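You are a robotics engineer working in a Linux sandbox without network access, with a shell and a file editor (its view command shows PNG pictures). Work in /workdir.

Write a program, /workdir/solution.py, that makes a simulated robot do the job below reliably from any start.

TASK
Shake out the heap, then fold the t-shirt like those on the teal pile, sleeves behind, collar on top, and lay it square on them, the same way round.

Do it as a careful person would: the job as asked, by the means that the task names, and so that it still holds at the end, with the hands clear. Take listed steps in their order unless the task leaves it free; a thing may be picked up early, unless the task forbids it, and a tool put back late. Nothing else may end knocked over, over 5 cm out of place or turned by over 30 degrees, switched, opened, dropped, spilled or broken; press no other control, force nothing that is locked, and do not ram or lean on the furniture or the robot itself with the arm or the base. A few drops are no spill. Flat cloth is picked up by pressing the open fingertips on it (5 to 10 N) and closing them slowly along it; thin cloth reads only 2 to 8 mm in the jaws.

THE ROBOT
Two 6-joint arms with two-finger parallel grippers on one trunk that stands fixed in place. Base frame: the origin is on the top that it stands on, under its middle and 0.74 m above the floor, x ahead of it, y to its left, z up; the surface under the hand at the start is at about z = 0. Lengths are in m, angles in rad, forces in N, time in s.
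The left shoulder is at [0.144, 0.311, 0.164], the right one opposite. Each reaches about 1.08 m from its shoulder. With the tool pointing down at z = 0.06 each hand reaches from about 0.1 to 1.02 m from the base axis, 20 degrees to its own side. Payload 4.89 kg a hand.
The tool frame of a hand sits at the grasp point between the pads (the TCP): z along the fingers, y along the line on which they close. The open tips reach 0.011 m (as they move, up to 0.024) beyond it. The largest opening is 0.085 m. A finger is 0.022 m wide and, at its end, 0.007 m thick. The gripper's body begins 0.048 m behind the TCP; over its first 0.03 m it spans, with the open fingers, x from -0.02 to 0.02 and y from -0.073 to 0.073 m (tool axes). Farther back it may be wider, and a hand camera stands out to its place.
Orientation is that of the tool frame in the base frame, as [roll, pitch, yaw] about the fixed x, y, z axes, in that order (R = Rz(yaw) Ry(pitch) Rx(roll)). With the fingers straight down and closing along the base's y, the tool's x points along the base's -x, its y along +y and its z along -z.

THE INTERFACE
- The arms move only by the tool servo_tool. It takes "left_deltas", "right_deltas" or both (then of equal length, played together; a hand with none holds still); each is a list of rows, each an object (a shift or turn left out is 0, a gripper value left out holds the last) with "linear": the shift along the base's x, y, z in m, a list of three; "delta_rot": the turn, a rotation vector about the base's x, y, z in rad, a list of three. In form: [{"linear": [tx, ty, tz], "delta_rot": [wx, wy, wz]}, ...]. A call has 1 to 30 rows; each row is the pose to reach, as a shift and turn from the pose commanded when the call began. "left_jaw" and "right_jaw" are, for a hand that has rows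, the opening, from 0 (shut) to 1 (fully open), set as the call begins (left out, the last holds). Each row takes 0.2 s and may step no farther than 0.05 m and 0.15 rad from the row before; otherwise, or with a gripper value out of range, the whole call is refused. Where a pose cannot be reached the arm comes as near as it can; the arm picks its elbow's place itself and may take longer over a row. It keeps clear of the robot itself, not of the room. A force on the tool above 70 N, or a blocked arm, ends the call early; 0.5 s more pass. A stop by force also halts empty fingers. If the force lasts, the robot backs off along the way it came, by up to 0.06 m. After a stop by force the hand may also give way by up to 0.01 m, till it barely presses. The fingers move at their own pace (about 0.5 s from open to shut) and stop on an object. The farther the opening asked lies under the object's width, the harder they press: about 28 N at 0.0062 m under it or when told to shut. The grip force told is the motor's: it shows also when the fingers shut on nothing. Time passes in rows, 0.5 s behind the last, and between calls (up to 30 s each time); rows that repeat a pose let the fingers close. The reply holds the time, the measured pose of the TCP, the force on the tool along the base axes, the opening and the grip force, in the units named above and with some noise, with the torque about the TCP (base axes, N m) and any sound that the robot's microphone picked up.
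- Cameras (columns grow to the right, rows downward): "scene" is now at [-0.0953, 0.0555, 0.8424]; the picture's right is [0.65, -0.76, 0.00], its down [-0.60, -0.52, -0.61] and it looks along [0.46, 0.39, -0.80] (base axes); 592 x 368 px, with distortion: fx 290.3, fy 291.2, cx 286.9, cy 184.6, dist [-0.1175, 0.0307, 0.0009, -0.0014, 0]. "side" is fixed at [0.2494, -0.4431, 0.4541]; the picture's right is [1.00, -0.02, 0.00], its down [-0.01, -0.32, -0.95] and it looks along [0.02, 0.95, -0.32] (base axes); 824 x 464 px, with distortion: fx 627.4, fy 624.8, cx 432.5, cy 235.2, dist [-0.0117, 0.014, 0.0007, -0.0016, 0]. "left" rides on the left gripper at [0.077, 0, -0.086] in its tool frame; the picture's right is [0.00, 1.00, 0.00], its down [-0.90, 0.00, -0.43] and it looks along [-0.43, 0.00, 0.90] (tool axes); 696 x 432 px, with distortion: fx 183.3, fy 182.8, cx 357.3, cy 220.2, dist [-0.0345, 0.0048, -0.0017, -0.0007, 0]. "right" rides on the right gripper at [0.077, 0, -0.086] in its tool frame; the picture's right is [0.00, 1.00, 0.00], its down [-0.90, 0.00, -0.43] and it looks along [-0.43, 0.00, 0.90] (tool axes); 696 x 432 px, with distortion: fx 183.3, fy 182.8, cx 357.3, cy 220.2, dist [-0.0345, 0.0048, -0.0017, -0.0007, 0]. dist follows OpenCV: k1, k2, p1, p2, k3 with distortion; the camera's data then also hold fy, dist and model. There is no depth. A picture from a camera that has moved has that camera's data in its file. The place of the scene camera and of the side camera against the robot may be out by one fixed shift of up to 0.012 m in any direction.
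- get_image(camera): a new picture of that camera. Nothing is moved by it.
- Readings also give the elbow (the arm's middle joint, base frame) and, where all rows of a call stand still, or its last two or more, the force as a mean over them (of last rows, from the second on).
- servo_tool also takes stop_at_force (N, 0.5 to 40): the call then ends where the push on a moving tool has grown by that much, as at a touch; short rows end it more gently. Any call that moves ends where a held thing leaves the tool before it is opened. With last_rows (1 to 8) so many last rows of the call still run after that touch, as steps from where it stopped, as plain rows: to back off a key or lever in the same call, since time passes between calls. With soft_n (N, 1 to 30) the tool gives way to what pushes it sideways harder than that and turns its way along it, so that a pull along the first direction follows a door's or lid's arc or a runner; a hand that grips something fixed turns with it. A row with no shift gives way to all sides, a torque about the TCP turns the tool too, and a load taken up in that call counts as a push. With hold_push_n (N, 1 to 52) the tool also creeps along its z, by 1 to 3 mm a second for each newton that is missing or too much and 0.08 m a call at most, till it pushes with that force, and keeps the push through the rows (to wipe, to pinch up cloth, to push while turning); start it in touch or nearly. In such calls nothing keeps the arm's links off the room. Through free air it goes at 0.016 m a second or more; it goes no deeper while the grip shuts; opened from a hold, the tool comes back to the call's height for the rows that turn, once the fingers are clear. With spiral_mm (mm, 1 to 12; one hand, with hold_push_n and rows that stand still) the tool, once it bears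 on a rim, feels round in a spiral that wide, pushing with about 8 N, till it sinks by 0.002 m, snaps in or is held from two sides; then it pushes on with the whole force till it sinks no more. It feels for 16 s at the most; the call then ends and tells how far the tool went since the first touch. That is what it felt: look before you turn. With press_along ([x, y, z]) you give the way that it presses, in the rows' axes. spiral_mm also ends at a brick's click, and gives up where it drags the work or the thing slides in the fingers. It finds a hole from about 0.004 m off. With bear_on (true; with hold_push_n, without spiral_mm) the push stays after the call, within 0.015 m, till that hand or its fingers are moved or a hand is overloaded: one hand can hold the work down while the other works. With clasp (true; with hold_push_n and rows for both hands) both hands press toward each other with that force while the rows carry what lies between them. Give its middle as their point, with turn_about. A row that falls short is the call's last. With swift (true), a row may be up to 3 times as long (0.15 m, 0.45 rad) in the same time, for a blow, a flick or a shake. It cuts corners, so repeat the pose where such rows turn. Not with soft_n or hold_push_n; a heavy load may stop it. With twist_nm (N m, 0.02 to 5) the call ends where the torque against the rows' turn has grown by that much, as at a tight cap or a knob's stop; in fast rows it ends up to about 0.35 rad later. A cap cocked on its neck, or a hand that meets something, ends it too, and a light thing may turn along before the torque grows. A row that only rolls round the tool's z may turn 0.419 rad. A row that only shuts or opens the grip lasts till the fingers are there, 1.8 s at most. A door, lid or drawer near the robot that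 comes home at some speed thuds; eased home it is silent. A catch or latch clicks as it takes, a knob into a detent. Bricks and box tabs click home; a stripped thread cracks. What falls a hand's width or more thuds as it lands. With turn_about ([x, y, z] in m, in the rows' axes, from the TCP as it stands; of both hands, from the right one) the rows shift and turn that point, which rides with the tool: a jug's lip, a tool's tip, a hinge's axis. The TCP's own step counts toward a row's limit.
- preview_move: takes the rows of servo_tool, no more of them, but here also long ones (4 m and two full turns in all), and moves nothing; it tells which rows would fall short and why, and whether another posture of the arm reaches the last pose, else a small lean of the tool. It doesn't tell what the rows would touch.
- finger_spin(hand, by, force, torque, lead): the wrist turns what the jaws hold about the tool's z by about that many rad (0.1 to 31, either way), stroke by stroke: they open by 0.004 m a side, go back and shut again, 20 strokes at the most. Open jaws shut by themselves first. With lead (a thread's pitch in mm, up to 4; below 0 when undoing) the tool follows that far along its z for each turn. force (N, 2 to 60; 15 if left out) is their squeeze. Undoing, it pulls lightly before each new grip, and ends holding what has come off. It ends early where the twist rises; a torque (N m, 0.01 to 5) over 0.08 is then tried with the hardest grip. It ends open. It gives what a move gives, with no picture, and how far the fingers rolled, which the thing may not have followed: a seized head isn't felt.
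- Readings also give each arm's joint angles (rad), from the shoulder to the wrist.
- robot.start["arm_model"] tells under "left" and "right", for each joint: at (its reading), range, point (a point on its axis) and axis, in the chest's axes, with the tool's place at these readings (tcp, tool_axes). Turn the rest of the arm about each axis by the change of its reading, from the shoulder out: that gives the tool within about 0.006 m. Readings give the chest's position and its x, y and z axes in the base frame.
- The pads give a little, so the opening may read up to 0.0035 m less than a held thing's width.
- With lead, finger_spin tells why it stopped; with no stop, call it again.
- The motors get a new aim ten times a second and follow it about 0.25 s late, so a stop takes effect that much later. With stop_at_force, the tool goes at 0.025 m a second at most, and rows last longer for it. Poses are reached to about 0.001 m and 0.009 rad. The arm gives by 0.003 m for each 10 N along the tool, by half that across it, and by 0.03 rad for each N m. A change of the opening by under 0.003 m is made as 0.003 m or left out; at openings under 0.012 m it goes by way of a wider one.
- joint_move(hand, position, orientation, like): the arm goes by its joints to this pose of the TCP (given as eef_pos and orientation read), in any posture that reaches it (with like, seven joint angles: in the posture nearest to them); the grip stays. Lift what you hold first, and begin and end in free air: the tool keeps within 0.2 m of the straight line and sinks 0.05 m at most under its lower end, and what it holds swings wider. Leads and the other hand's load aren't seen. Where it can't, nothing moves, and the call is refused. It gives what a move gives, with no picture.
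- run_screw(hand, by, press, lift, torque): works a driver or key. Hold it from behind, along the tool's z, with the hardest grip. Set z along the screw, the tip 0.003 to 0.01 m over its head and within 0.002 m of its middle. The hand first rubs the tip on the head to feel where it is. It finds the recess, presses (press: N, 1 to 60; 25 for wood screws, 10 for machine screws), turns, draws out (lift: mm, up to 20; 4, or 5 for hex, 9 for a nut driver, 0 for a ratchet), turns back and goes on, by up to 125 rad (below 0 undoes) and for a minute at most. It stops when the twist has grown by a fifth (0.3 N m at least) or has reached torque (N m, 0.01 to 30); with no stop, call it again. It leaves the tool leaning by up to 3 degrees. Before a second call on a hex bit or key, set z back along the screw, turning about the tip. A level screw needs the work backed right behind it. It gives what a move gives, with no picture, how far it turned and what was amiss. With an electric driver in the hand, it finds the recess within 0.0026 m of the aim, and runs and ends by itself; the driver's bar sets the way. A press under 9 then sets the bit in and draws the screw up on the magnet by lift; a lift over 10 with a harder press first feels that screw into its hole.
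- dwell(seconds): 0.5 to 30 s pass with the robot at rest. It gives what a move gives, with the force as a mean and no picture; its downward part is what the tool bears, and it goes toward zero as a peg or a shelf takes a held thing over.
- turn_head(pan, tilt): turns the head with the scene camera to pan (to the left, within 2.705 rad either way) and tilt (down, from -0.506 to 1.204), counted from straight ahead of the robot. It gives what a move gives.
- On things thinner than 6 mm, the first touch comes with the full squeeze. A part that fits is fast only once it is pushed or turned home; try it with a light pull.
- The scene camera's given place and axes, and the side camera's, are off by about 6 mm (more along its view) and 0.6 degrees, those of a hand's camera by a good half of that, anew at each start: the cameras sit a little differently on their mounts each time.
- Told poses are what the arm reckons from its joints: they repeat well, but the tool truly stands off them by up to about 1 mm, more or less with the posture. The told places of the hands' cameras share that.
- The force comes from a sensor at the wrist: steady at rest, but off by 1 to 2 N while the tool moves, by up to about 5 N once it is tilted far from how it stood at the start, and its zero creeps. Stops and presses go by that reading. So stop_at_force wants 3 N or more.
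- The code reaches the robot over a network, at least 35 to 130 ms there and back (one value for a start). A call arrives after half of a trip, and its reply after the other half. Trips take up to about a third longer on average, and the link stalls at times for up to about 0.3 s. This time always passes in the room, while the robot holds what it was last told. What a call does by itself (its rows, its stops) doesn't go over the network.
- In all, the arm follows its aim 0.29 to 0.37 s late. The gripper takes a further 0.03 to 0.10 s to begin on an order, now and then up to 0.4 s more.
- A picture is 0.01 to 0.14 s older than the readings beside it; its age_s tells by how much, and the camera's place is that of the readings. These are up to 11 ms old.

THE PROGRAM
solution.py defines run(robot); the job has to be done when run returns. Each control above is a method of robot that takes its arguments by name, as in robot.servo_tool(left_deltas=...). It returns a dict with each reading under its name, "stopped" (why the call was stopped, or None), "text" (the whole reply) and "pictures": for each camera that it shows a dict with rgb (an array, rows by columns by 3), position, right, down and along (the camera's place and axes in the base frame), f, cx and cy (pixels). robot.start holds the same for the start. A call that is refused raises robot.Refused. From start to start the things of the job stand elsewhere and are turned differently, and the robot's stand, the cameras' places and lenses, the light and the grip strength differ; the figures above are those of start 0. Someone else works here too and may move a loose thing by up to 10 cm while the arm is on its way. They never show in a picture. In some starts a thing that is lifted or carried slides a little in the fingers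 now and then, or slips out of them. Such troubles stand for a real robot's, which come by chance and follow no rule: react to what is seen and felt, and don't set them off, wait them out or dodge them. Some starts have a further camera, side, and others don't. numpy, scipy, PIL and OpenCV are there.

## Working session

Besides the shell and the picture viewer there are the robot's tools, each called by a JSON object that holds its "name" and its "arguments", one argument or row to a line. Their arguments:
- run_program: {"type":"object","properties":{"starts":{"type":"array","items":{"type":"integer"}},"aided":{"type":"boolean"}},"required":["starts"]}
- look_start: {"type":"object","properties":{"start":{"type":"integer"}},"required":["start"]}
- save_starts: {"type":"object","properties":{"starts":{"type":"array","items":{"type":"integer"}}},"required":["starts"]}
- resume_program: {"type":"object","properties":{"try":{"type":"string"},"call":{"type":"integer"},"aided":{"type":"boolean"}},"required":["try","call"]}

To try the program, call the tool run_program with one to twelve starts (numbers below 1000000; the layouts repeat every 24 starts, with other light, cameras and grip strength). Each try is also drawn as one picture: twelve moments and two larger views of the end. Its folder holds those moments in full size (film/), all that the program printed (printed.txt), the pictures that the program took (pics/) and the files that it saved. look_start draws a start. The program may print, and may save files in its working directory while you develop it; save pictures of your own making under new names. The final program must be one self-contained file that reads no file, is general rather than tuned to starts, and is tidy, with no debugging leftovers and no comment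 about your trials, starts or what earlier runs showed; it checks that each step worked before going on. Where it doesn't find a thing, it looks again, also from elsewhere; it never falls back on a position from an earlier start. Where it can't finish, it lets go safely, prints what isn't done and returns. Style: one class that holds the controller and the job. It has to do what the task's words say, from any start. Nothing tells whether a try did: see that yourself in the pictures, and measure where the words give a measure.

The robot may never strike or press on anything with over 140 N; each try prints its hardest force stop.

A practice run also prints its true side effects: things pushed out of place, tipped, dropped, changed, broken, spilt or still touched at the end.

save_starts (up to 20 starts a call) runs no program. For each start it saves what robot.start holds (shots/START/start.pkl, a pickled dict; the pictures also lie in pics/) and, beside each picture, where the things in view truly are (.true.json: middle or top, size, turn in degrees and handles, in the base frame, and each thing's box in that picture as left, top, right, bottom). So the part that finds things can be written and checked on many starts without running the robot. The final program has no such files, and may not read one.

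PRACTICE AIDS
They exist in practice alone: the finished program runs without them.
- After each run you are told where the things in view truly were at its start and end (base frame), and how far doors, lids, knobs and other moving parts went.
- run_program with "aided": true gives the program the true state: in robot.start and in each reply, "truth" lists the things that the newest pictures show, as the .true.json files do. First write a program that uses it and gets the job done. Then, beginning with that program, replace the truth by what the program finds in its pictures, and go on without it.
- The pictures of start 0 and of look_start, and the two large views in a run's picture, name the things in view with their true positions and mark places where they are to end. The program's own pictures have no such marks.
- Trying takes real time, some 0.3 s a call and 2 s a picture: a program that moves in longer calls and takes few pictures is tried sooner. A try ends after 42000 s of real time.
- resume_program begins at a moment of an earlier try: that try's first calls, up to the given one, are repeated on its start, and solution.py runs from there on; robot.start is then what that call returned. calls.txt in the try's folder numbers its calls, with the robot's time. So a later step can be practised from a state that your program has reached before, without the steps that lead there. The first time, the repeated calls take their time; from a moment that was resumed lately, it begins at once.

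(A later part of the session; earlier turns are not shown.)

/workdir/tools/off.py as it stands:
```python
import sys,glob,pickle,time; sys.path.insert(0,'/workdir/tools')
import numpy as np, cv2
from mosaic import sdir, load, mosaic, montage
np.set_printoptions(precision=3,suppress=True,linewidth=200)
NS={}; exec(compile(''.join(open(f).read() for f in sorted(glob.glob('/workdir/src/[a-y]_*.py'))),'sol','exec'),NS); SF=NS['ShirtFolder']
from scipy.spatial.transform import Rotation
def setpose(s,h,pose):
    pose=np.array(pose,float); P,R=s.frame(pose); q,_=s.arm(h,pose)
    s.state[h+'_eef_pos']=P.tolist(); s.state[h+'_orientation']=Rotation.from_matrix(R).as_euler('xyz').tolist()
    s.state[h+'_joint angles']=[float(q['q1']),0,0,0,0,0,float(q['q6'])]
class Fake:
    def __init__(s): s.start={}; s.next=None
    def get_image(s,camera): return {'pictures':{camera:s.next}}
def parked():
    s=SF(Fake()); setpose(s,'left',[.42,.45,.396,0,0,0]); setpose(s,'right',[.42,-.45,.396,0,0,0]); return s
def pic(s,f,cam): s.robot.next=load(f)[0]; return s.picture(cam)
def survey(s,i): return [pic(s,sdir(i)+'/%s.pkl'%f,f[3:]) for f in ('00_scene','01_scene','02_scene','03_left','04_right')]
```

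```bash
cd /workdir && cat src/c_move.py src/d_plan.py
```

```text
    # ---------------------------------------------------------------- moving

    def call(self, name, **arguments):
        reply = getattr(self.robot, name)(**arguments)
        if "left_eef_pos" in reply:
            self.state = reply
        return reply

    def fill(self, paths, step, turn):
        """Rows from where the hands are through their waypoints, in step with each other."""
        paths = {hand: np.vstack([self.pose(hand), path]) for hand, path in paths.items()}
        moves = np.diff(list(paths.values()), axis=1)
        counts = np.maximum(np.linalg.norm(moves[..., :3], axis=-1) / step, np.linalg.norm(moves[..., 3:], axis=-1) / turn)
        counts = np.maximum(np.ceil(counts.max(0)), 1).astype(int)
        return {hand: np.vstack([np.linspace(a, b, n + 1)[1:] for a, b, n in zip(path, path[1:], counts)])
                for hand, path in paths.items()}

    def play(self, paths, jaws=None, step=0.046, turn=0.14, **options):
        """Moves the hands through their waypoints together and checks that they arrived."""
        rows = self.fill(paths, step, turn)
        count = max(map(len, rows.values()))
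        for part in np.array_split(np.arange(count), -(-count // 30)):
            arguments = {hand + "_jaw": jaw for hand, jaw in (jaws or {}).items()}
            for hand in rows:
                (tcp, rot), (tcps, rots) = self.frame(self.pose(hand)), self.frame(rows[hand][part])
                turns = Rotation.from_matrix(rots @ rot.T).as_rotvec()
                arguments[hand + "_deltas"] = [{"linear": shift.tolist(), "delta_rot": w.tolist()}
                                               for shift, w in zip(tcps - tcp, turns)]
            stopped = self.call("servo_tool", **arguments, **options)["stopped"]
            if stopped:
                raise RuntimeError("a move was stopped: " + stopped)
            for hand in rows:
                error = self.pose(hand) - rows[hand][part[-1]]
                if np.linalg.norm(error[:3]) > 0.015 or np.linalg.norm(error[3:]) > 0.1:
                    raise RuntimeError(f"the {hand} hand fell short of its goal")

    @staticmethod
    def duration(a, b):
        return np.maximum(np.linalg.norm((b - a)[..., :3], axis=-1) / 0.45, np.linalg.norm((b - a)[..., 3:], axis=-1) / 1.5)

    def way_round(self, goals, seed):
        """Waypoints that take both hands to their goals with room to spare, bettered in turn at random."""
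        random = np.random.default_rng(seed)
        share = np.arange(1, 30) / 30
        spare = np.minimum(0.15 * np.minimum(share, 1 - share) - 0.008, 0.012)

        def rate(hand, vias):
            way = np.concatenate([np.linspace(vias[:, k], vias[:, k + 1], 11, axis=1)[:, 1:] for k in range(3)], 1)
            slack, spheres = self.slack(hand, way[:, :-1])
            return slack + 0.003, spheres

        best = {hand: np.linspace(self.pose(hand), goals[hand], 4) for hand in HANDS}
        rated = {hand: [x[0] for x in rate(hand, best[hand][None])] for hand in HANDS}
        for attempt, hand in enumerate(HANDS * 12):
            room = self.apart(rated["left"][1], rated["right"][1]) - spare
            if min(room.min(), rated["left"][0].min(), rated["right"][0].min()) > 0:
                break
            vias = best[hand] + np.zeros((120, 1, 1))
            vias[1::3, 1:3] = best[hand][np.sort(random.integers(0, 4, (40, 2)))]
            spread = np.linspace(0, 1.4 - 0.04 * attempt, 120)[:, None, None] * [0.1, 0.15, 0.1, 0.2, 0.25, 0.25]
            vias[:, 1:3] += spread * (0.7 * random.normal(size=(120, 1, 6)) + 0.6 * random.normal(size=(120, 2, 6)))
            vias[1:, 1:3, 2] = np.maximum(vias[1:, 1:3, 2], 0.11)
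            slack, spheres = rate(hand, vias)
            cost = (self.strain(slack) + self.strain(self.apart(spheres, rated[OTHER[hand]][1]) - spare)).sum(1)
            k = (cost + 3 * self.duration(vias[:, :-1], vias[:, 1:]).sum(1)).argmin()
            best[hand], rated[hand] = vias[k], (slack[k], spheres[k])
        return {hand: via[1:] for hand, via in best.items()}

    def travel(self, goals, jaws=None):
        """Takes the empty hands to their goals; if they are held up, they try another way."""
        before = {hand: self.pose(hand) for hand in HANDS}
        for attempt in range(3):
            try:
                return self.play(self.way_round({**before, **goals}, attempt), jaws, step=0.09, turn=0.28, swift=True)
            except RuntimeError:
                if attempt == 2:
                    raise

    def ring(self, radii, count):
        """The origin and points on circles round it."""
        return np.vstack([[0, 0]] + [r * self.unit(np.arange(count) * 2 * np.pi / count) for r in radii])

    def lens(self, hand):
        """A hand's camera in the axes of its tool."""
        picture, start = self.robot.start["pictures"][hand], self.robot.start
        rot = Rotation.from_euler("xyz", start[hand + "_orientation"]).as_matrix()
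        axes = {key: np.asarray(picture[key]) @ rot for key in ("right", "down", "along")}
        return dict(picture, position=(np.asarray(picture["position"]) - start[hand + "_eef_pos"]) @ rot, **axes)

    def look(self, centre, points, height, central=0.3):
        """Brings a hand camera over a place, with the points in plain sight; gives the hand."""
        points = np.c_[points, np.zeros(len(points))]
        best = (np.inf, None, None)
        for hand in HANDS:
            lens, other = self.lens(hand), OTHER[hand]
            views = np.array([[*(centre + shift), z, yaw, *lean] for shift in self.ring((0.06, 0.13), 6)
                              for z in (height, height + 0.08) for yaw in np.arange(-4, 4.1, 0.5)
                              for lean in self.ring((0.35,), 6)])
            eyes = views[:, :3].copy()
            rots = self.frame(views)[1]
            views[:, :3] += rots @ ([0, 0, TIP] - lens["position"])
            slack, spheres = self.slack(hand, views)
            inside = self.project(lens, (points - self.frame(views)[0][:, None]) @ rots)[2]
            cost = (self.strain(slack) + 30 * (~inside).mean(1) + 0.25 * self.duration(self.pose(hand), views)
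                    + central * (((eyes[:, :2] - centre) / 0.06) ** 2).sum(1) + 3 * (eyes[:, 2] - height))
            keep = np.argsort(cost)[:700]
            cost[keep] += 30 * self.hidden(eyes[keep], points, *self.screens(hand, views[keep], True)).mean(1)
            keep = keep[np.argsort(cost[keep])[:15]]
            now = self.pose(other)
            rests = np.array([now] + [[x, SIDE[other] * y, z, yaw, 0, 0] for x in (0.05, 0.2, 0.35, 0.5)
                                      for y in (0.0, 0.2, 0.35, 0.5, 0.65, 0.8) for z in (0.17, 0.4)
                                      for yaw in (now[3], np.clip(now[3], -1.5, 1.5))])
            rest_slack, rest_spheres = self.slack(other, rests)
            screens, radii = self.screens(other, rests, False)
            total = (cost[keep, None] + self.strain(rest_slack) + 0.25 * self.duration(now, rests)
                     + self.strain(self.apart(spheres[keep, None], rest_spheres[None]) - 0.02)
                     + 30 * self.hidden(eyes[keep, None], points, screens[None], radii).mean(-1))
            i, j = np.unravel_index(total.argmin(), total.shape)
            if total[i, j] < best[0]:
                best = (total[i, j], hand, {hand: views[keep[i]], other: rests[j]})
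        self.travel(best[2], {best[1]: 1.0})
        return best[1]

    def holding(self, hand):
        return 0.001 < self.state[hand + "_grip_width"] < 0.025

    def pinch(self, poses, inward):
        """Presses the open fingertips on the cloth and shuts them by steps; a miss is tried farther in."""
        for _ in range(3):
            down = {hand: [pose + [0, 0, 0.02, 0, 0, 0], pose] for hand, pose in poses.items()}
            self.play(self.ease(down) if len(down) == 2 else down)
            for jaw in (0.5, 0.33, 0.17):
                self.call("servo_tool", hold_push_n=7.0, press_along=[0, 0, -1],
                          **{hand + "_deltas": [{}] for hand in poses}, **{hand + "_jaw": jaw for hand in poses})
            self.call("servo_tool", **{hand + "_deltas": [{}] for hand in poses}, **{hand + "_jaw": 0.0 for hand in poses})
            poses = {hand: pose + np.r_[0.006 * inward[hand], 0, 0, 0, 0]
                     for hand, pose in poses.items() if not self.holding(hand)}
            if not poses:
                return
            self.play({hand: [pose + [0, 0, 0.04, 0, 0, 0]] * 3 for hand, pose in poses.items()}, dict.fromkeys(poses, 0.7))
        raise RuntimeError("the fingers did not catch the cloth")

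    def carry(self, first, last):
        """Plays a stretch of the planned paths with cloth in the hands."""
        self.play(self.ease({hand: path[first:last] for hand, path in self.paths.items()}))
        if not all(map(self.holding, self.busy)):
            raise RuntimeError("the cloth slipped out of the fingers")

    def draw_taut(self, slack):
        """Moves the hands apart by steps, from that waypoint toward the next, until the cloth pulls."""
        line = self.unit(self.angle(self.paths["left"][slack] - self.paths["right"][slack]))

        def tension():
            return np.subtract(self.state["right_ft_force"], self.state["left_ft_force"])[:2] @ line / 2
        zero = tension()
        for share in np.arange(0.2, 1.5, 0.2):
            poses = {hand: path[slack] + min(share, 1) * (path[slack + 1] - path[slack]) for hand, path in self.paths.items()}
            for hand, path in self.paths.items():
                poses[hand][:2] = path[slack, :2] + share * (path[slack + 1, :2] - path[slack, :2])
            self.play({hand: [pose] for hand, pose in poses.items()})
            if tension() - zero > 1.5:
                break
        for hand, path in self.paths.items():
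            path[slack + 1:, :2] += poses[hand][:2] - path[slack + 1, :2]

    def release(self, jaw=0.3):
        """Opens the fingers and leaves by the last two waypoints."""
        paths, self.paths = self.paths, None
        self.play({hand: paths[hand][[-3, -3, -2, -1]] for hand in self.busy}, dict.fromkeys(self.busy, jaw))

    def let_go(self):
        """Takes what the hands still hold to the nearer end of their paths, opens them and lifts them."""
        paths, self.paths = self.paths, None
        with suppress(RuntimeError, self.robot.Refused):
            if paths and any(self.holding(hand) for hand in HANDS):
                here = sum(np.linalg.norm((path - self.pose(hand))[1:-2, :3], axis=1) for hand, path in paths.items()).argmin() + 1
                rest = np.s_[here:0:-1] if 2 * here < len(paths["left"]) - 1 else np.s_[here:-2]
                self.play(self.ease({hand: path[rest] + [0, 0, 0.015, 0, 0, 0] for hand, path in paths.items()}))
        with suppress(RuntimeError, self.robot.Refused):
            self.play({hand: [self.pose(hand)] * 3 + [self.pose(hand) + HOVER] for hand in HANDS}, dict.fromkeys(HANDS, 0.5))

    # ---------------------------------------------------------------- planning two-handed strokes

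    def stroke(self, hand, tips, grips, turn=0.0, toward=0.0, tilt=0.0, roll=0.06, slide=None):
        """The ways in which a hand can pinch at the first of the tips and let go at the last.

        A grip is (heading from the pinch to the cloth's edge, cost): the fingers close along it, the
        outer one lower by roll. On the way the hand turns by turn, and should lean by tilt toward
        a heading that turns with it. A way begins above the pinch and ends drawn back, or slid
        along, and lifted."""
        turn, tilt = (np.broadcast_to(x, len(tips)) for x in (turn, tilt))
        azimuth = self.angle(tips[0, :2] - SHOULDER[:2] * [1, SIDE[hand]]) + 0.3 * SIDE[hand]
        ways, costs, axes = [], [], []
        for outward, cost in grips:
            for yaw in outward + np.pi * np.arange(-4.5, 5):
                if abs(yaw + turn[[0, -1]] - azimuth).max() < 3.5:
                    lean = tilt[:, None] * self.unit(toward + turn) + roll * self.unit(outward + turn)
                    ways.append(np.c_[tips, yaw + turn, lean])
                    costs.append(cost + 0.03 * abs(yaw - azimuth))
                    axes.append(self.axes(outward))
        ways, axes = np.array(ways), np.array(axes)
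        leans = self.ring((0.2, 0.42, 0.68, 0.95), 8)
        poses = np.repeat(ways[:, :, None], len(leans), 2)
        poses[..., 4:] += leans
        at_pinch = np.array([(roll + more, pitch) for pitch in np.linspace(-0.625, 0.625, 11) for more in (-0.08, 0, 0.1)])
        poses[:, 0, :, 4:] = at_pinch @ axes
        poses[:, 0, :, 2] += 0.011 * abs(at_pinch[:, 1]) + 0.03 * np.maximum(abs(at_pinch[:, 0]) - 0.06, 0)
        offsets = poses[..., 4:] - ways[:, :, None, 4:]
        cost = np.r_[2.0, [0.3] * (len(tips) - 2), 2.5][:, None] * (offsets ** 2).sum(-1)
        cost[:, 0] += np.array(costs)[:, None] + 40 * (at_pinch[:, 0] - roll) ** 2
        back = poses[:, -1:].copy()
        back[..., :3] += -0.04 * self.frame(back)[1][..., 2] if slide is None else slide
        ends = [0, *range(len(tips)), -1, -1]
        return self.choices(hand, np.concatenate([poses[:, :1] + HOVER, poses, back, back + HOVER], 1), offsets[:, ends],
                            np.pad(cost, ((0, 0), (1, 2), (0, 0))), np.r_[20, [1.5] * (len(tips) - 1), 40, 3])

    def choices(self, hand, poses, offsets, cost, stiffness):
        """Poses by way, waypoint and lean, with what each costs and what each change of lean costs."""
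        slack, spheres = self.slack(hand, poses)
        square = ((offsets[:, 1:, :, None] - offsets[:, :-1, None]) ** 2).sum(-1)
        change = square * np.reshape(stiffness, (-1, 1, 1)) + 30 * np.maximum(square - 0.3, 0)
        return {"poses": poses, "spheres": spheres.astype("f4"), "cost": cost + self.strain(slack), "change": change}

    def ease(self, paths):
        """Fills paths in by short steps, leaning the hands a little more where that keeps them clear."""
        strokes = {}
        for hand, rows in self.fill(paths, 0.045, 0.1).items():
            leans = self.ring((0.05, 0.11, 0.19, 0.3), 8)
            offsets = np.zeros((1, len(rows), 1, 1)) + leans
            cost = np.r_[100, [2] * (len(rows) - 2), 100][:, None] * (offsets ** 2).sum(-1)
            strokes[hand] = self.choices(hand, rows[:, None] + np.pad(offsets, [(0, 0)] * 3 + [(4, 0)]), offsets, cost, 60)
        return self.solve(strokes)[1]

    @staticmethod
    def cheapest(stroke):
        """What each way of a stroke costs at least, leaving the other arm out of account."""
        total = stroke["cost"][:, 0]
        for k in range(1, stroke["cost"].shape[1]):
            total = (total[:, None] + stroke["change"][:, k - 1]).min(-1) + stroke["cost"][:, k]
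        return total.min(-1)

    def solve(self, strokes):
        """The best pair of paths for the strokes of both hands, and its cost."""
        left, right = strokes["left"], strokes["right"]
        bounds, best = self.cheapest(left)[:, None] + self.cheapest(right), (np.inf, None)
        for i, j in zip(*np.unravel_index(np.argsort(bounds, None)[:5], bounds.shape)):
            if bounds[i, j] > best[0] - 0.2 or (best[1] and bounds[i, j] > 40):
                break
            cost = (left["cost"][i, :, :, None] + right["cost"][j, :, None]
                    + self.strain(self.apart(left["spheres"][i, :, :, None], right["spheres"][j, :, None])))
            for k in range(1, len(cost)):
                moved = (cost[k - 1] + left["change"][i, k - 1, :, :, None]).min(1)
                cost[k] += (moved[:, None] + right["change"][j, k - 1]).min(2)
            if cost[-1].min() < best[0]:
                run = [np.unravel_index(cost[-1].argmin(), cost[-1].shape)]
                for k in range(len(cost) - 2, -1, -1):
                    total = cost[k] + left["change"][i, k, run[0][0], :, None] + right["change"][j, k, run[0][1]]
                    run.insert(0, np.unravel_index(total.argmin(), total.shape))
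                points, run = np.arange(len(cost)), np.array(run)
                best = (cost[-1].min(), {"left": left["poses"][i, points, run[:, 0]], "right": right["poses"][j, points, run[:, 1]]})
        return best

    def either_way(self, points, plan):
        """The better plan of the two ways in which the hands can share two points."""
        line = (points[0] - points[1]) / np.linalg.norm(points[0] - points[1])
        shares = [share for share, sign in (((0, 1), 1), ((1, 0), -1)) if sign * line[1] > -0.55]
        return min((plan(dict(zip(HANDS, share))) for share in shares), key=lambda found: found[0])

    def route(self, points, body, lift, end, heading, half, lay):
        """Lifts two points toward the body of the cloth, carries them and lays them at an end.

        Gives for each point its tips and its side of the heading, and the turn, and the cost
        of the hanging cloth coming near the robot."""
        line = points[0] - points[1]
        side = np.sign(line @ self.unit(heading[0] + np.pi / 2))
        turn = self.wrap(heading[1] - self.angle(side * line) + np.pi / 2)
        up = np.array([[*(points.mean(0) + s * body), z, 0, np.linalg.norm(line) / 2] for s, z in lift])
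        down = np.array([[*(end + s * self.unit(heading[1])), z, turn, 0] for s, z in lay])
        down[:, 4] = half
        count = int(np.ceil(np.linalg.norm((down[0] - up[-1]) / [0.14, 0.14, 0.14, 0.5, 0.1])))
        way = np.vstack([up, np.linspace(up[-1], down[0], max(count, 2) + 1)[1:-1], down])
        across = way[:, 4:] * self.unit(self.angle(line) + way[:, 3])
        tips = [np.c_[way[:, :2] + sign * across, way[:, 2]] for sign in (1, -1)]
        curtain = way[None, :, :2] + np.linspace(-1.2, 1.2, 7)[:, None, None] * across
        near = np.min([np.linalg.norm(curtain - at, axis=-1) - r for at, r in FOOTINGS], (0, 1))
        return tips, way[:, 3], 20 * np.maximum(0.03 - near, 0).sum()

    def plan_cuffs(self, cuffs, end, heading, side):
        """Takes the cuffs, spreads them and lays the shirt with its hem trailing; side is the left hand's."""
        points = np.array([point for point, _ in cuffs])
        spans = np.repeat(CUFF_SPAN, (1, len(LAY_BY_CUFFS) - 1))

        def plan(share):
            line = points[share["left"]] - points[share["right"]]
            tips, turn, cost = self.route(points, np.zeros(2), [(0, 0.002), (0, 0.15), (0, 0.3)], end,
                                          (self.angle(side * line) - np.pi / 2, heading), spans / 2, LAY_BY_CUFFS)
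            found = self.solve({hand: self.stroke(hand, tips[k], [(cuffs[k][1] + a, 0.15 * abs(a)) for a in (-0.8, 0, 0.8, 1.57)], turn)
                                for hand, k in share.items()})
            return found[0] + cost + 0.5 * turn[-1] ** 2, found[1]
        return self.either_way(points, plan)

    def plan_hem(self, points, outward, place):
        """Takes the hem's corners and lays the shirt on its other face at a place (middle, heading of its hem)."""
        centre, heading = place

        def plan(share):
            tips, turn, cost = self.route(points, -self.unit(outward), LIFT_BY_HEM, centre + 0.19 * self.unit(heading),
                                          (outward + np.pi, heading), np.linalg.norm(points[0] - points[1]) / 2 + 0.002, LAY_BY_HEM)
            unroll = np.r_[0.045 * self.unit(heading), -0.004]
            found = self.solve({hand: self.stroke(hand, tips[k], [(outward, 0)], turn, slide=unroll) for hand, k in share.items()})
            return found[0] + cost + 0.5 * turn[-1] ** 2, found[1]
        return self.either_way(points, plan)

    def plan_side(self, points, middle, heading, sign, line):
        """Folds a side over the back by its sleeve and its hem, along a line that far from the middle at each."""
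        normal = heading + sign * np.pi / 2
        out = self.unit(normal)
        beyond = np.maximum((points - middle) @ out - line, 0.01)
        sweep = np.linspace(0, np.pi, 7)
        grips = [[(normal + a, 1.2 * abs(a)) for a in (-0.6, 0, 0.6)], [(normal, 0), (normal - sign * 0.6, 1.2)]]

        def plan(share):
            strokes = {}
            for hand, k in share.items():
                inward = beyond[k] - (beyond[k] - BEND[k] * sweep / np.pi) * np.cos(sweep)
                tips = np.c_[points[k] - inward[:, None] * out, 0.003 + 0.75 * beyond[k] * np.sin(sweep) + 0.012 * sweep / np.pi]
                tips[0, 2] = TOUCH
                strokes[hand] = self.stroke(hand, tips, grips[k], 0.0, normal, -0.6 * sweep / np.pi)
            return self.solve(strokes)
        return self.either_way(points, plan)

    def plan_halve(self, points, heading, travel):
        """Takes the strip by one end and turns that over, toward a heading, onto the other."""
        sweep = np.linspace(0, np.pi, 9)
        way = np.c_[travel / 2 * (1 - np.cos(sweep))[:, None] * self.unit(heading),
                    TOUCH + 0.35 * travel * np.sin(sweep) + 0.022 * sweep / np.pi]
        return self.either_way(points, lambda share: self.solve({
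            hand: self.stroke(hand, np.r_[points[k], 0] + way, [(heading + np.pi, 0)], slide=np.r_[0.05 * self.unit(heading), -0.004])
            for hand, k in share.items()}))

    def plan_stack(self, fold, heading, length, width):
        """Takes the packet by its fold and lays it on the pile, its collar landing first."""
        pile, mode = self.pile, V["carry"]
        lay, slide = np.add(LAY_BY_FOLD, [0, pile["top"]]), None
        if mode == "collar":
            half = width / 2 - INSET
            points = fold + np.array([[length - 0.048, half], [length - 0.048, -half]]) @ self.axes(heading)
            end = pile["centre"] + (length / 2 - 0.048) * self.unit(pile["heading"])
            tips, turn, cost = self.route(points, -self.unit(heading), LIFT_BY_FOLD, end, (heading, pile["heading"]), half - 0.002, lay * [0.9, 1])
            grips = [heading + np.pi / 2, heading - np.pi / 2]
        else:
            half = V["half"]
            points = fold + np.array([[INSET, half], [INSET, -half]]) @ self.axes(heading)
            end = pile["centre"] - (pile["size"][0] / 2 - (0.036 if mode == "fold" else 0.03)) * self.unit(pile["heading"])
            tips, turn, cost = self.route(points, self.unit(heading), LIFT_BY_FOLD, end,
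                                          (heading + np.pi * (mode == "fold"), pile["heading"] + np.pi), half, lay)
            grips = [heading + np.pi] * 2
            if mode == "flip":
                slide = np.r_[-0.04 * self.unit(pile["heading"]), 0]
        total, paths = self.either_way(points, lambda share: self.solve({
            hand: self.stroke(hand, tips[k], [(grips[k], 0)], turn, roll=0.15, slide=slide) for hand, k in share.items()}))
        return total + cost + 0.1 * turn[-1] ** 2, paths

    # ---------------------------------------------------------------- choosing places on the table

    @staticmethod
    def rim(corners):
        """Points along a line through corners and along its mirror image."""
        half = np.linspace(corners[:-1], corners[1:], 3, endpoint=False).reshape(-1, 2)
        return np.vstack([half, corners[-1:], half * [1, -1], np.multiply(corners[-1:], [1, -1])])

    def crowding(self, points, margin):
        """How far points (..., n, 2) are from having a free margin of table round them."""
        free = np.min([np.linalg.norm(points - at, axis=-1) - r for at, r in FOOTINGS]
                      + [self.to_box(points, self.pile), self.on_table(points)], 0)
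        return np.maximum(margin - free, 0)

    def awkward(self, pairs):
        """A rough cost for the two hands to be at pairs of points (..., n, 2, 2)."""
        reach = np.linalg.norm(pairs[..., None, :] - SHOULDER[:2] * [[1, 1], [1, -1]], axis=-1)
        cost = (np.maximum(0.33 - reach, 0) / 0.1) ** 2 + (np.maximum(reach - 0.8, 0) / 0.12) ** 2
        line = pairs[..., 0, :] - pairs[..., 1, :]
        slant = line[..., 1] / np.linalg.norm(line, axis=-1)
        straight = cost[..., 0, 0] + cost[..., 1, 1] + 6 * np.maximum(-slant, 0)
        return np.minimum(straight, cost[..., 0, 1] + cost[..., 1, 0] + 6 * np.maximum(slant, 0)).sum(-1)

    def best_place(self, rough, exact, good):
        """The best of all places (x, y, heading): sifted by a rough cost, decided by the exact one.

        The search goes on while a place with a good exact cost could still win."""
        places = np.stack(np.meshgrid(np.arange(0.1, 0.8, 0.02), np.arange(-0.7, 0.7, 0.02),
                                      np.arange(-np.pi, np.pi, np.pi / 24)), -1).reshape(-1, 3)
        places = places[self.crowding(places[:, :2], 0.1) == 0]
        costs = np.concatenate([rough(part[:, None, :2], part[:, 2]) for part in np.array_split(places, 20)])
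        found = []
        while len(found) < 6 or (len(found) < 24 and costs.min() + good < min(found)[0]):
            k = costs.argmin()
            cost = exact(places[k, :2], places[k, 2])
            found.append((costs[k] + cost, len(found), places[k].copy()))
            offset = np.c_[places[:, :2] - places[k, :2], 0.2 * self.wrap(places[:, 2] - places[k, 2])]
            costs[np.linalg.norm(offset, axis=1) < (0.055 if cost < 2.5 * good else 0.08)] += 100
        place = min(found)[2]
        self.costs = sorted(found)
        return place[:2], place[2]

    def folding_place(self):
        """Where to lay the shirt out so that it lies clear and every fold is within reach."""
        both = np.array([[1, 1], [1, -1]])
        body = self.rim([(0.21, 0), (0.21, 0.16), (0.03, 0.16), (-0.16, 0.16), (-0.22, 0.05), (-0.22, 0)])
        sleeves = self.rim([(-0.04, 0.22), (-0.11, 0.26), (-0.16, 0.16)])
        hem, cuff, shoulder = (np.array(point) * both for point in ((0.205, 0.155), (-0.11, 0.255), (-0.185, 0.055)))
        pairs = np.array([hem, hem * [-1.4, 1], [cuff[0], hem[0]], [cuff[1], hem[1]], shoulder, shoulder * [-1.25, 1]])

        def rough(centres, headings):
            axes = self.axes(headings)
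            return (200 * self.crowding(centres + body @ axes, 0.035).max(-1) + 100 * self.crowding(centres + sleeves @ axes, 0.035).max(-1)
                    + 0.5 * self.awkward(centres[:, None] + pairs @ axes[:, None]) + 0.3 * self.wrap(headings - self.pile["heading"]) ** 2)

        def exact(centre, heading):
            hems, cuffs, shoulders = (centre + points @ self.axes(heading) for points in (hem, cuff, shoulder))
            parts = [self.plan_hem(hems - 0.33 * self.unit(heading), heading + np.pi, (centre, heading)),
                     *(self.plan_side(np.array([cuffs[k], hems[k]]), centre, heading, 1 - 2 * k, V["strip"] / 2 + 0.015) for k in (0, 1)),
                     *((self.plan_halve(shoulders + 0.385 * self.unit(heading), heading + np.pi, 0.36),
                        self.plan_stack(centre - 0.02 * self.unit(heading), heading + np.pi, 0.23, 0.19)) if V["carry"] == "flip" else
                       (self.plan_halve(shoulders, heading, 0.39), self.plan_stack(centre + 0.04 * self.unit(heading), heading, 0.23, 0.19)))]
            self.parts.append((centre, heading, [round(float(p[0]), 1) for p in parts]))
            return sum(cost for cost, _ in parts)
        self.parts = []
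        return self.best_place(rough, exact, 7)

    def spreading_place(self, cuffs, place):
        """Where to lay the shirt by its cuffs so that its hem can be taken: the plan and the place."""
        both = np.array([[1, 1], [1, -1]])
        body = self.rim([(-0.17, 0), (-0.17, 0.16), (0, 0.16)])
        top = self.rim([(0.06, 0.2), (0.14, 0.22), (0.14, 0)])
        hem = np.array([-0.14, 0.14]) * both
        pairs = np.array([hem, np.array([0.15, 0.21]) * both, np.array([-0.19, 0.21]) * both])
        side = np.sign(np.cos(place[1]))

        def rough(centres, headings):
            axes = self.axes(headings)
            return (300 * self.crowding(centres + body @ axes, 0.04).max(-1) + 40 * self.crowding(centres + top @ axes, 0.02).max(-1)
                    + 0.5 * self.awkward(centres[:, None] + pairs @ axes[:, None]) + 1.5 * self.wrap(headings - place[1]) ** 2
                    + 8 * ((centres[:, 0] - place[0]) ** 2).sum(-1))

        def plan(centre, heading):
            return self.plan_cuffs(cuffs, centre + 0.15 * self.unit(heading), heading, side)

        def exact(centre, heading):
            parts = [plan(centre, heading), self.plan_hem(centre + hem @ self.axes(heading), heading + np.pi, place)]
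            self.parts.append((centre, heading, [round(float(p[0]), 1) for p in parts]))
            return sum(cost for cost, _ in parts)
        self.parts = []
        centre, heading = self.best_place(rough, exact, 4)
        return plan(centre, heading), (centre, heading)
```

```bash
cd /workdir && cat src/e_job.py src/z_dev.py src/zz_var.py
```

```text
    # ---------------------------------------------------------------- the job

    def look_round(self):
        """Pictures of the whole table from the head, with the arms out of the way."""
        self.travel({hand: np.array([0.42, 0.45 * SIDE[hand], 0.4, 0, 0, 0]) for hand in HANDS})
        pictures = []
        for pan in np.array([0.9, 0, -0.9]) * np.copysign(1, self.state["head pan, tilt"][0]):
            self.call("turn_head", pan=float(pan), tilt=1.1)
            pictures.append(self.picture("scene"))
        self.call("turn_head", pan=0.0, tilt=1.05)
        return pictures

    def survey(self):
        """Finds the table and the pile; gives the rough place of the heap."""
        pictures = self.look_round()
        self.table = self.find_table(pictures)
        things = self.find_things(pictures + [self.picture(hand) for hand in HANDS])
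        if len(things) < 2:
            raise RuntimeError("the heap and the pile were not both found")
        self.find_pile(things[0])
        return things[1]

    def find_pile(self, centre):
        """Measures the pile from above; the first time also its height, from two pictures."""
        for height in (0.36, 0.46):
            hand = self.look(centre, centre + self.ring((0.08, 0.42 * height), 16), height)
            picture = self.picture(hand)
            if self.pile:
                top = self.pile["top"]
            else:
                shifted = self.pose(hand) + np.c_[self.ring((0.08,), 8)[1:], np.zeros((8, 4))]
                slack, spheres = self.slack(hand, shifted)
                slack = np.minimum(slack, self.apart(spheres, self.arm(OTHER[hand], self.pose(OTHER[hand]))[1]))
                self.play({hand: [shifted[slack.argmax()]] * 2})
                top = self.height_of(picture, self.picture(hand), centre)
            pile = self.measure_pile(picture, centre, top)
            if pile:
                self.pile = pile
                return
        if not self.pile:
            raise RuntimeError("the pile could not be made out")

    def see_shirt(self, centre, heading, size, height, z=0.004):
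        """Looks down on the shirt, expected within a box of that size; again if a part is out of sight."""
        spots = np.array([(a, b) for a in np.linspace(-0.5, 0.5, 5) for b in np.linspace(-0.5, 0.5, 5) if abs(a * b) < 0.2])
        for attempt in range(3):
            hand = self.look(centre, centre + spots * size @ self.axes(heading), height + 0.03 * attempt, 0.15)
            shape = self.outline(self.picture(hand), centre, max(size) / 2 + 0.15, z)
            if not shape:
                things = [thing for thing in self.find_things(self.look_round()) if self.to_box(thing, self.pile) > 0]
                centre = things[0] if things else centre
            elif shape["cut"] > 0.06 and not attempt:
                box = self.box_round(shape["points"])
                centre, heading, size = box["centre"], box["heading"], box["size"] + 0.08
            else:
                return shape
        raise RuntimeError("the shirt was not found")

    def take(self, plan, shape):
        """Pinches the cloth as a plan begins."""
        cost, paths = plan
        if cost > 80:
            raise RuntimeError("the cloth lies out of the hands' reach")
        middle, busy = shape["points"].mean(0), [hand for hand, path in paths.items() if path[1, 2] < 0.1]
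        self.travel({hand: path[0] for hand, path in paths.items()}, dict.fromkeys(busy, 0.7))
        self.paths, self.busy = paths, busy
        self.pinch({hand: paths[hand][1] for hand in busy},
                   {hand: self.unit(self.angle(middle - paths[hand][1, :2])) for hand in busy})

    def shake_out(self, shape, place):
        """Takes the heap by its cuffs, shakes it open and lays it down; gives where."""
        plan, spread = self.spreading_place(self.find_cuffs(shape), place)
        self.take(plan, shape)
        hang = -1 - len(LAY_BY_CUFFS)
        self.carry(2, hang)
        self.draw_taut(hang - 1)
        jerk = np.r_[0.04 * self.unit(spread[1]), -0.06, 0, 0, 0]
        self.play({hand: [path[hang] + k * jerk for k in (1, 1, 0, 0) * 3 + (0, 0)] for hand, path in self.paths.items()},
                  step=0.1, swift=True)
        self.carry(hang + 1, -2)
        self.release()
        return spread

    def turn_over(self, shape, outward, place):
        """Takes the shirt by its hem and lays it flat on its other face."""
        for _ in range(2):
            points = np.array([self.outermost(shape, outward + sign * np.pi / 4) for sign in (1, -1)])
            outward = self.angle(points[0] - points[1]) - np.pi / 2
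        self.take(self.plan_hem(points, outward, place), shape)
        self.carry(2, -2)
        self.release()

    def lies_flat(self, shape, heading):
        """Whether the shirt lies on its front with its trunk flat and both sleeves out."""
        if shape["print"] > 0.0007 or np.ptp(shape["points"] @ self.unit(heading)) < 0.38:
            return False
        middle, heading, length = self.centre_line(shape, heading)
        amiss, sleeve = self.flatness(shape, middle - length / 2 * self.unit(heading), heading)
        return amiss < 0.004 and sleeve > 0.15

    def spread_out(self, heap, place):
        """Shakes and turns the shirt until it lies flat on its front; gives its outline and its hem's heading."""
        shape, expected = self.see_shirt(heap, 0.0, (0.32, 0.32), 0.42), 0.0
        for _ in range(5):
            heading, likeness = self.find_hem(shape, expected)
            if likeness < 0.87:
                centre, heading = self.shake_out(shape, place)
                shape, expected = self.see_shirt(centre, heading, (0.42, 0.48), 0.46), heading + np.pi
            elif not self.lies_flat(shape, heading):
                self.turn_over(shape, heading, place)
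                shape, expected = self.see_shirt(*place, (0.5, 0.56), 0.5), place[1]
            else:
                return shape, heading
        raise RuntimeError("the shirt could not be laid flat")

    def fold_sides(self, shape, heading):
        """Folds both sides with their sleeves over the back; gives the strip's middle and heading."""
        middle, heading, _ = self.centre_line(shape, heading)
        widths = V["strip"] + np.array([0, -0.008])
        for sign in (1, -1):
            if sign < 0:
                shape = self.see_shirt(middle - 0.06 * self.unit(heading + np.pi / 2), heading, (0.48, 0.42), 0.46)
            points = np.array([self.outermost(shape, heading + sign * (np.pi / 2 + 0.25), 0.017),
                               self.outermost(shape, heading + sign * np.pi / 4)])
            stations = (points - middle) @ self.unit(heading)
            line = DRAG + widths - (widths / 2 if sign > 0 else self.fold_edge(shape, middle, heading, stations))
            self.take(self.plan_side(points, middle, heading, sign, line), shape)
            self.carry(2, -2)
            self.release()
        return middle, heading

    def halve(self, middle, heading):
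        """Folds the collar end over onto the hem; gives the packet's middle and heading."""
        shape = self.see_shirt(middle, heading, (0.5, 0.26), 0.44, 0.008)
        strip = self.box_round(shape["points"], heading)
        sign = 1 if V["carry"] == "flip" else -1
        points, ahead, length = self.find_end(shape, strip, sign), self.unit(strip["heading"]), self.pile["size"][0]
        neck = strip["centre"] - strip["size"][0] / 2 * ahead
        heading = strip["heading"] + np.pi * (sign > 0)
        self.take(self.plan_halve(points, heading, 2 * abs(length + 0.008 - (points[0] - neck) @ ahead)), shape)
        self.carry(2, -2)
        self.release()
        return neck + length * ahead + (length / 2 + 0.03) * self.unit(heading), heading

    def stack(self, middle, heading):
        """Lays the packet on the pile, collar over collar."""
        self.find_pile(self.pile["centre"])
        shape = self.see_shirt(middle, heading, (0.3, 0.26), 0.38, 0.015)
        fold, heading, length, width = self.measure_packet(shape, heading)
        self.take(self.plan_stack(fold, heading, length, width), shape)
        hang = -2 - len(LAY_BY_FOLD)
        self.carry(2, hang + 1)
        self.call("dwell", seconds=0.5)
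        self.carry(hang + 1, -2)
        self.release(0.45)

    def check(self):
        centre = self.pile["centre"]
        self.picture(self.look(centre, centre + self.ring((0.08, 0.16), 8), 0.38))

    def do_job(self):
        try:
            heap = self.survey()
            self.stack(*self.halve(*self.fold_sides(*self.spread_out(heap, self.folding_place()))))
            self.check()
        except (RuntimeError, self.robot.Refused) as trouble:
            self.let_go()
            print("Not done:", trouble)


def run(robot):
    ShirtFolder(robot).do_job()


import os, pickle, time, traceback, builtins, copy
np.set_printoptions(precision=3, suppress=True, linewidth=200)
_log = None
def log(*a):
    global _log
    _log = _log or open('log.txt', 'a')
    builtins.print(*a, file=_log, flush=True)
class Enough(Exception): pass
class Dev(ShirtFolder):
    step = 'start'; count = 0; extra = True; last = None
    def call(self, name, **k):
        t = time.time(); r = super().call(name, **k); L = self.state
        n = max([len(v) for kk, v in k.items() if kk.endswith('deltas')] + [0])
        log('   ', name, n, 't', L['t'], 'real %.0f' % (time.time() - t), *[x for h in HANDS for x in (h[0].upper(), self.pose(h), L[h + '_ft_force'], L[h + '_grip_width'])], r.get('stopped') or '')
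        return r
    def save(self, p, name):
        f = '%02d_%s_%s.pkl' % (self.count, self.step, name); p['pile'] = self.pile; pickle.dump((p, None), open(f, 'wb')); self.count += 1; return f
    def picture(self, cam):
        p = super().picture(cam); self.last = (p, self.save(p, 'look' if cam != 'scene' else 'scene')); return p
    def snap(self, name, cams):
        for cam in cams:
            if self.extra and cam in self.robot.start['pictures']: self.save(self.robot.get_image(camera=cam)['pictures'][cam], name + cam[:2])
    def take(self, plan, shape):
        cost, paths = plan
        p, f = self.last; p['marks'] = [(k, path[i, :2]) for path in paths.values() for k, i in ((0, 1), (1, -3))]; pickle.dump((p, None), open(f, 'wb'))
        log('PLAN', self.step, 'cost %.1f' % cost, 'apart %.3f' % self.apart(*[self.arm(h, paths[h])[1] for h in HANDS]).min() if len(paths) == 2 else '')
        for h, p in paths.items(): log('PLAN  ', h, 'slack %.3f' % self.slack(h, p)[0].min(), p[1], p[-3], 'spin %.0f leans %.2f %.2f' % (np.degrees(p[-3, 3] - p[1, 3]), np.linalg.norm(p[1, 4:]), np.linalg.norm(p[-3, 4:])))
        super().take(plan, shape); log('PINCH', self.step, [self.state[h + '_grip_width'] for h in self.busy])
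    def carry(self, first, last):
        if self.step == 'stack' and last == -2:
            self.snap('hang', ('side', 'scene'))
        super().carry(first, last)
    def release(self, *a):
        if self.step in ('stack', 'halve'): self.snap('down', ('side',) + tuple(self.busy))
        super().release(*a)
    def measure_packet(self, *a):
        r = super().measure_packet(*a); log('PACKET', r); return r
    def folding_place(self):
        self.place = super().folding_place(); log('PLACE', self.place); return self.place
    def centre_line(self, *a):
        r = super().centre_line(*a); log('FLAT', r); return r
    def flatness(self, *a):
        r = super().flatness(*a); log('AMISS', r); return r
    def find_hem(self, shape, *a):
        r = super().find_hem(shape, *a); log('HEM', np.array(r), 'print %.4f cut %.2f area %.3f length %.3f' % (shape['print'], shape['cut'], len(shape['points']) * CELL ** 2, np.ptp(shape['points'] @ self.unit(r[0])))); return r
    def box_round(self, *a):
        r = super().box_round(*a)
        if self.step != 'survey': log('BOX', self.step, r)
        return r
def _stage(name):
    f = getattr(ShirtFolder, name)
    def g(self, *a, **k):
        if self.state['t'] > LIMIT.get(name, 1e9): raise Enough(name)
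        old = self.step; self.step = name; log('STEP', name, self.state['t'], a if len(str(a)) < 300 else '')
        try: r = f(self, *a, **k)
        except RuntimeError as e: log('FAIL', name, self.state['t'], e); raise
        finally: self.step = old
        log('DONE', name, self.state['t'], r if len(str(r)) < 300 else '', self.pile if name in ('survey', 'stack') else ''); return r
    setattr(Dev, name, g)
for _n in ('survey', 'spread_out', 'shake_out', 'turn_over', 'fold_sides', 'halve', 'stack', 'check', 'let_go'): _stage(_n)
def run(robot):
    n = int(os.getcwd().split('start')[-1]); variant(n)
    try: Dev(robot).do_job()
    except Exception: log(traceback.format_exc()); print(traceback.format_exc())
STARTS = {2: ('fold', .16, .055), 17: ('fold', .15, .045), 3: ('fold', .165, .055), 4: ('fold', .15, .055),
          11: ('flip', .16, .055), 0: ('flip', .15, .045), 16: ('flip', .165, .055), 12: ('flip', .15, .055),
          20: ('collar', .18, .055), 1: ('collar', .18, .055), 13: ('collar', .18, .055), 9: ('collar', .18, .055)}
LIMIT = {'shake_out': 70, 'turn_over': 100}
def variant(n):
    V.update(zip(('carry', 'strip', 'half'), STARTS.get(n, STARTS[2])))
    log('VARIANT', V)
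```

```bash
cd /workdir && ls runs | tail -30 && cat tools/fin.py && cat tools/v.py && tools/py tools/fin.py 024 4 2 17 3 11 0 16 12
```

```text
022_start2
022_start20
022_start3
022_start4
022_start5
022_start7
023_start0
023_start11
023_start12
023_start13
023_start16
023_start17
023_start2
023_start20
023_start3
023_start4
023_start5
023_start7
024_start0
024_start1
024_start11
024_start12
024_start13
024_start16
024_start17
024_start2
024_start20
024_start3
024_start4
024_start9
"""fin.py run [starts]: last check picture in the pile's frame, collar up, with the pile's outline and 1.5 cm beyond"""
from off import *
import os
from scipy import ndimage
s=parked(); ims=[];lab=[]; W=int(os.environ.get('W',400)); R=0.17
ds=sorted(glob.glob('/workdir/runs/'+sys.argv[1]+'*'),key=lambda d:int(d.split('start')[1]))
if len(sys.argv)>2: ds=[d for d in ds if d.split('start')[1] in sys.argv[2].split(',')]
for d in ds:
    fs=sorted(glob.glob(d+'/[0-9][0-9]_check_look.pkl'))
    for f in (fs if os.environ.get('ALL') else fs[-1:]):
        p=load(f)[0]; P=p['pile']; ax=s.axes(P['heading']); t=np.linspace(R,-R,W)
        loc=np.stack(np.meshgrid(t,t,indexing='ij'),-1); pts=np.concatenate([P['centre']+loc@ax,np.full((W,W,1),P['top']+0.006)],-1)
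        u,v,ins=s.project(p,pts); col=cv2.remap(p['rgb'].astype('f4'),u,v,cv2.INTER_CUBIC)
        m=s.teal(col,ins); lb,n=ndimage.label(m); m=ndimage.binary_fill_holes(lb==np.bincount(lb[lb>0]).argmax()); q=loc[m]
        im=np.ascontiguousarray(np.clip(col*110/np.median(col[m][:,1]),0,255).astype('u1')[...,::-1])
        px=lambda a,b:(int((R-b)*W/2/R),int((R-a)*W/2/R))
        h=np.array([0.229,0.189])/2
        for e,c in ((0,(0,255,255)),(0.015,(0,0,255))): cv2.rectangle(im,px(*(h+e)),px(*-(h+e)),c,1)
        cv2.line(im,px(R,0),px(R-0.04,0),(0,0,255))
        over=1000*np.r_[q[:,0].max()-h[0],-q[:,0].min()-h[0],q[:,1].max()-h[1],-q[:,1].min()-h[1]]
        txt='top %.0f bot %.0f L %.0f R %.0f'%tuple(over); print(d.split('start')[1],txt,'cam h %.2f off %.2f'%(p['position'][2],np.linalg.norm(p['position'][:2]-P['centre'])))
        cv2.putText(im,txt,(4,W-6),0,0.5,(0,0,200)); ims.append(im); lab.append(d.split('start')[1])
cv2.imwrite('/workdir/view/a.png',montage(ims,int(os.environ.get('C',4)),W,lab))
"""v.py run starts width cols spec... ; spec = glob prefix (after NN_), optional #k for kth match; look pictures drawn as plan views (prefix r: raw)"""
from off import *
import os
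s=parked()
def view(f,W,mode):
    p=load(f)[0]
    if mode=='r' or 'screens' not in p or 'scene' in f:
        im=p['rgb'][...,::-1]
        if mode=='c':
            h,w=im.shape[:2]; im=im[int(h*.25):int(h*.9),int(w*.25):int(w*.75)]
        return np.clip(im*1.3,0,255).astype('u1')
    eye=p['position']; c=eye[:2]+p['along'][:2]*0
    g,col,seen=s.plan_view(p,c,0.6,0.004,0.01); t=s.teal(col,seen); b=s.blobs(g,t,0.005)
    if b: c=min((g[x].mean(0) for x in b[:2]),key=lambda q:np.linalg.norm(q-c))
    R=float(os.environ.get('R',0.32)); g,col,seen=s.plan_view(p,c,R,float(os.environ.get('Z',0.004)),2*R/W)
    im=np.ascontiguousarray(np.clip(col*float(os.environ.get('G',1.5)),0,255).astype('u1')[::-1,::-1,::-1])
    px=lambda q:(int((c[1]+R-q[1])*W/2/R),int((c[0]+R-q[0])*W/2/R))
    for x in np.arange(-.3,1,.1):
        for y in np.arange(-.9,1,.1): cv2.circle(im,px((x,y)),1,(0,0,255),-1)
    cv2.putText(im,'c %.2f %.2f'%tuple(c),(2,W-4),0,0.4,(0,255,255))
    for k,q in p.get('marks',[]): cv2.drawMarker(im,px(q),(0,255,255) if k else (255,0,255),0,8)
    return im
run,starts,W,C=sys.argv[1],sys.argv[2],int(sys.argv[3]),int(sys.argv[4]); ims=[];lab=[]
ds=sorted(glob.glob('/workdir/runs/'+run+'*'),key=lambda d:int(d.split('start')[1]))
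if starts!='all': ds=[d for n in starts.split(',') for d in ds if d.split('start')[1]==n]
for d in ds:
    for sp in sys.argv[5:]:
        mode,sp=sp.split(':') if ':' in sp else ('t',sp); sp,k=sp.split('#') if '#' in sp else (sp,'0')
        fs=sorted(glob.glob(d+'/[0-9][0-9]_'+sp+'*.pkl'))
        for f in (fs if k=='*' else fs[int(k):][:1] or [None]):
            if f is None and os.environ.get('SKIP'): continue
            ims.append(view(f,W,mode) if f else np.zeros((10,W,3),'u1')); lab.append(d.split('start')[1]+' '+(os.path.basename(f)[:-4] if f else ''))
cv2.imwrite('/workdir/view/'+os.environ.get('O','a')+'.png',montage(ims,C,W,lab))
4 top 14 bot -6 L 1 R -3 cam h 0.38 off 0.00
```

```bash
cd /workdir && tools/py tools/fin.py 024 4,2,17,3,11,0,16,12 && ls runs/024_start4 runs/024_start4/film runs/024_start4/pics | head -90
```

```text
0 top -30 bot 42 L 4 R -13 cam h 0.38 off 0.00
2 top 8 bot 5 L 7 R 17 cam h 0.38 off 0.06
3 top 11 bot -2 L -7 R 25 cam h 0.38 off 0.00
4 top 14 bot -6 L 1 R -3 cam h 0.38 off 0.00
11 top -38 bot 53 L 2 R 1 cam h 0.38 off 0.00
12 top -36 bot 33 L 13 R -13 cam h 0.38 off 0.00
16 top -18 bot 43 L -4 R -2 cam h 0.38 off 0.00
17 top 0 bot 11 L 2 R 17 cam h 0.38 off 0.06
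runs/024_start4:
00_survey_scene.pkl
01_survey_scene.pkl
02_survey_scene.pkl
03_survey_look.pkl
04_survey_look.pkl
05_survey_look.pkl
06_survey_look.pkl
07_spread_out_look.pkl
08_spread_out_look.pkl
09_spread_out_look.pkl
10_spread_out_look.pkl
11_fold_sides_look.pkl
12_fold_sides_look.pkl
13_halve_look.pkl
14_halve_downsi.pkl
15_halve_downle.pkl
16_halve_downri.pkl
17_stack_look.pkl
18_stack_look.pkl
19_stack_hangsi.pkl
20_stack_hangsc.pkl
21_stack_downsi.pkl
22_stack_downle.pkl
23_stack_downri.pkl
24_check_look.pkl
calls.txt
film
film.png
log.txt
pics
printed.txt
solution.py

runs/024_start4/film:
00_0s.png
01_5s.png
02_37s.png
03_56s.png
04_76s.png
05_90s.png
06_107s.png
07_121s.png
08_149s.png
09_167s.png
10_201s.png
11_211s.png

runs/024_start4/pics:
000_left.json
000_left.png
000_right.json
000_right.png
000_scene.json
000_scene.png
000_side.json
000_side.png
003_scene.json
003_scene.png
005_scene.json
005_scene.png
007_scene.json
007_scene.png
009_left.json
009_left.png
010_right.json
010_right.png
012_left.json
012_left.png
015_left.json
015_left.png
018_left.json
018_left.png
043_left.json
043_left.png
059_left.json
059_left.png
061_left.json
061_left.png
073_right.json
073_right.png
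076_right.json
076_right.png
088_right.json
088_right.png
098_side.json
098_side.png
099_left.json
099_left.png
100_right.json
```

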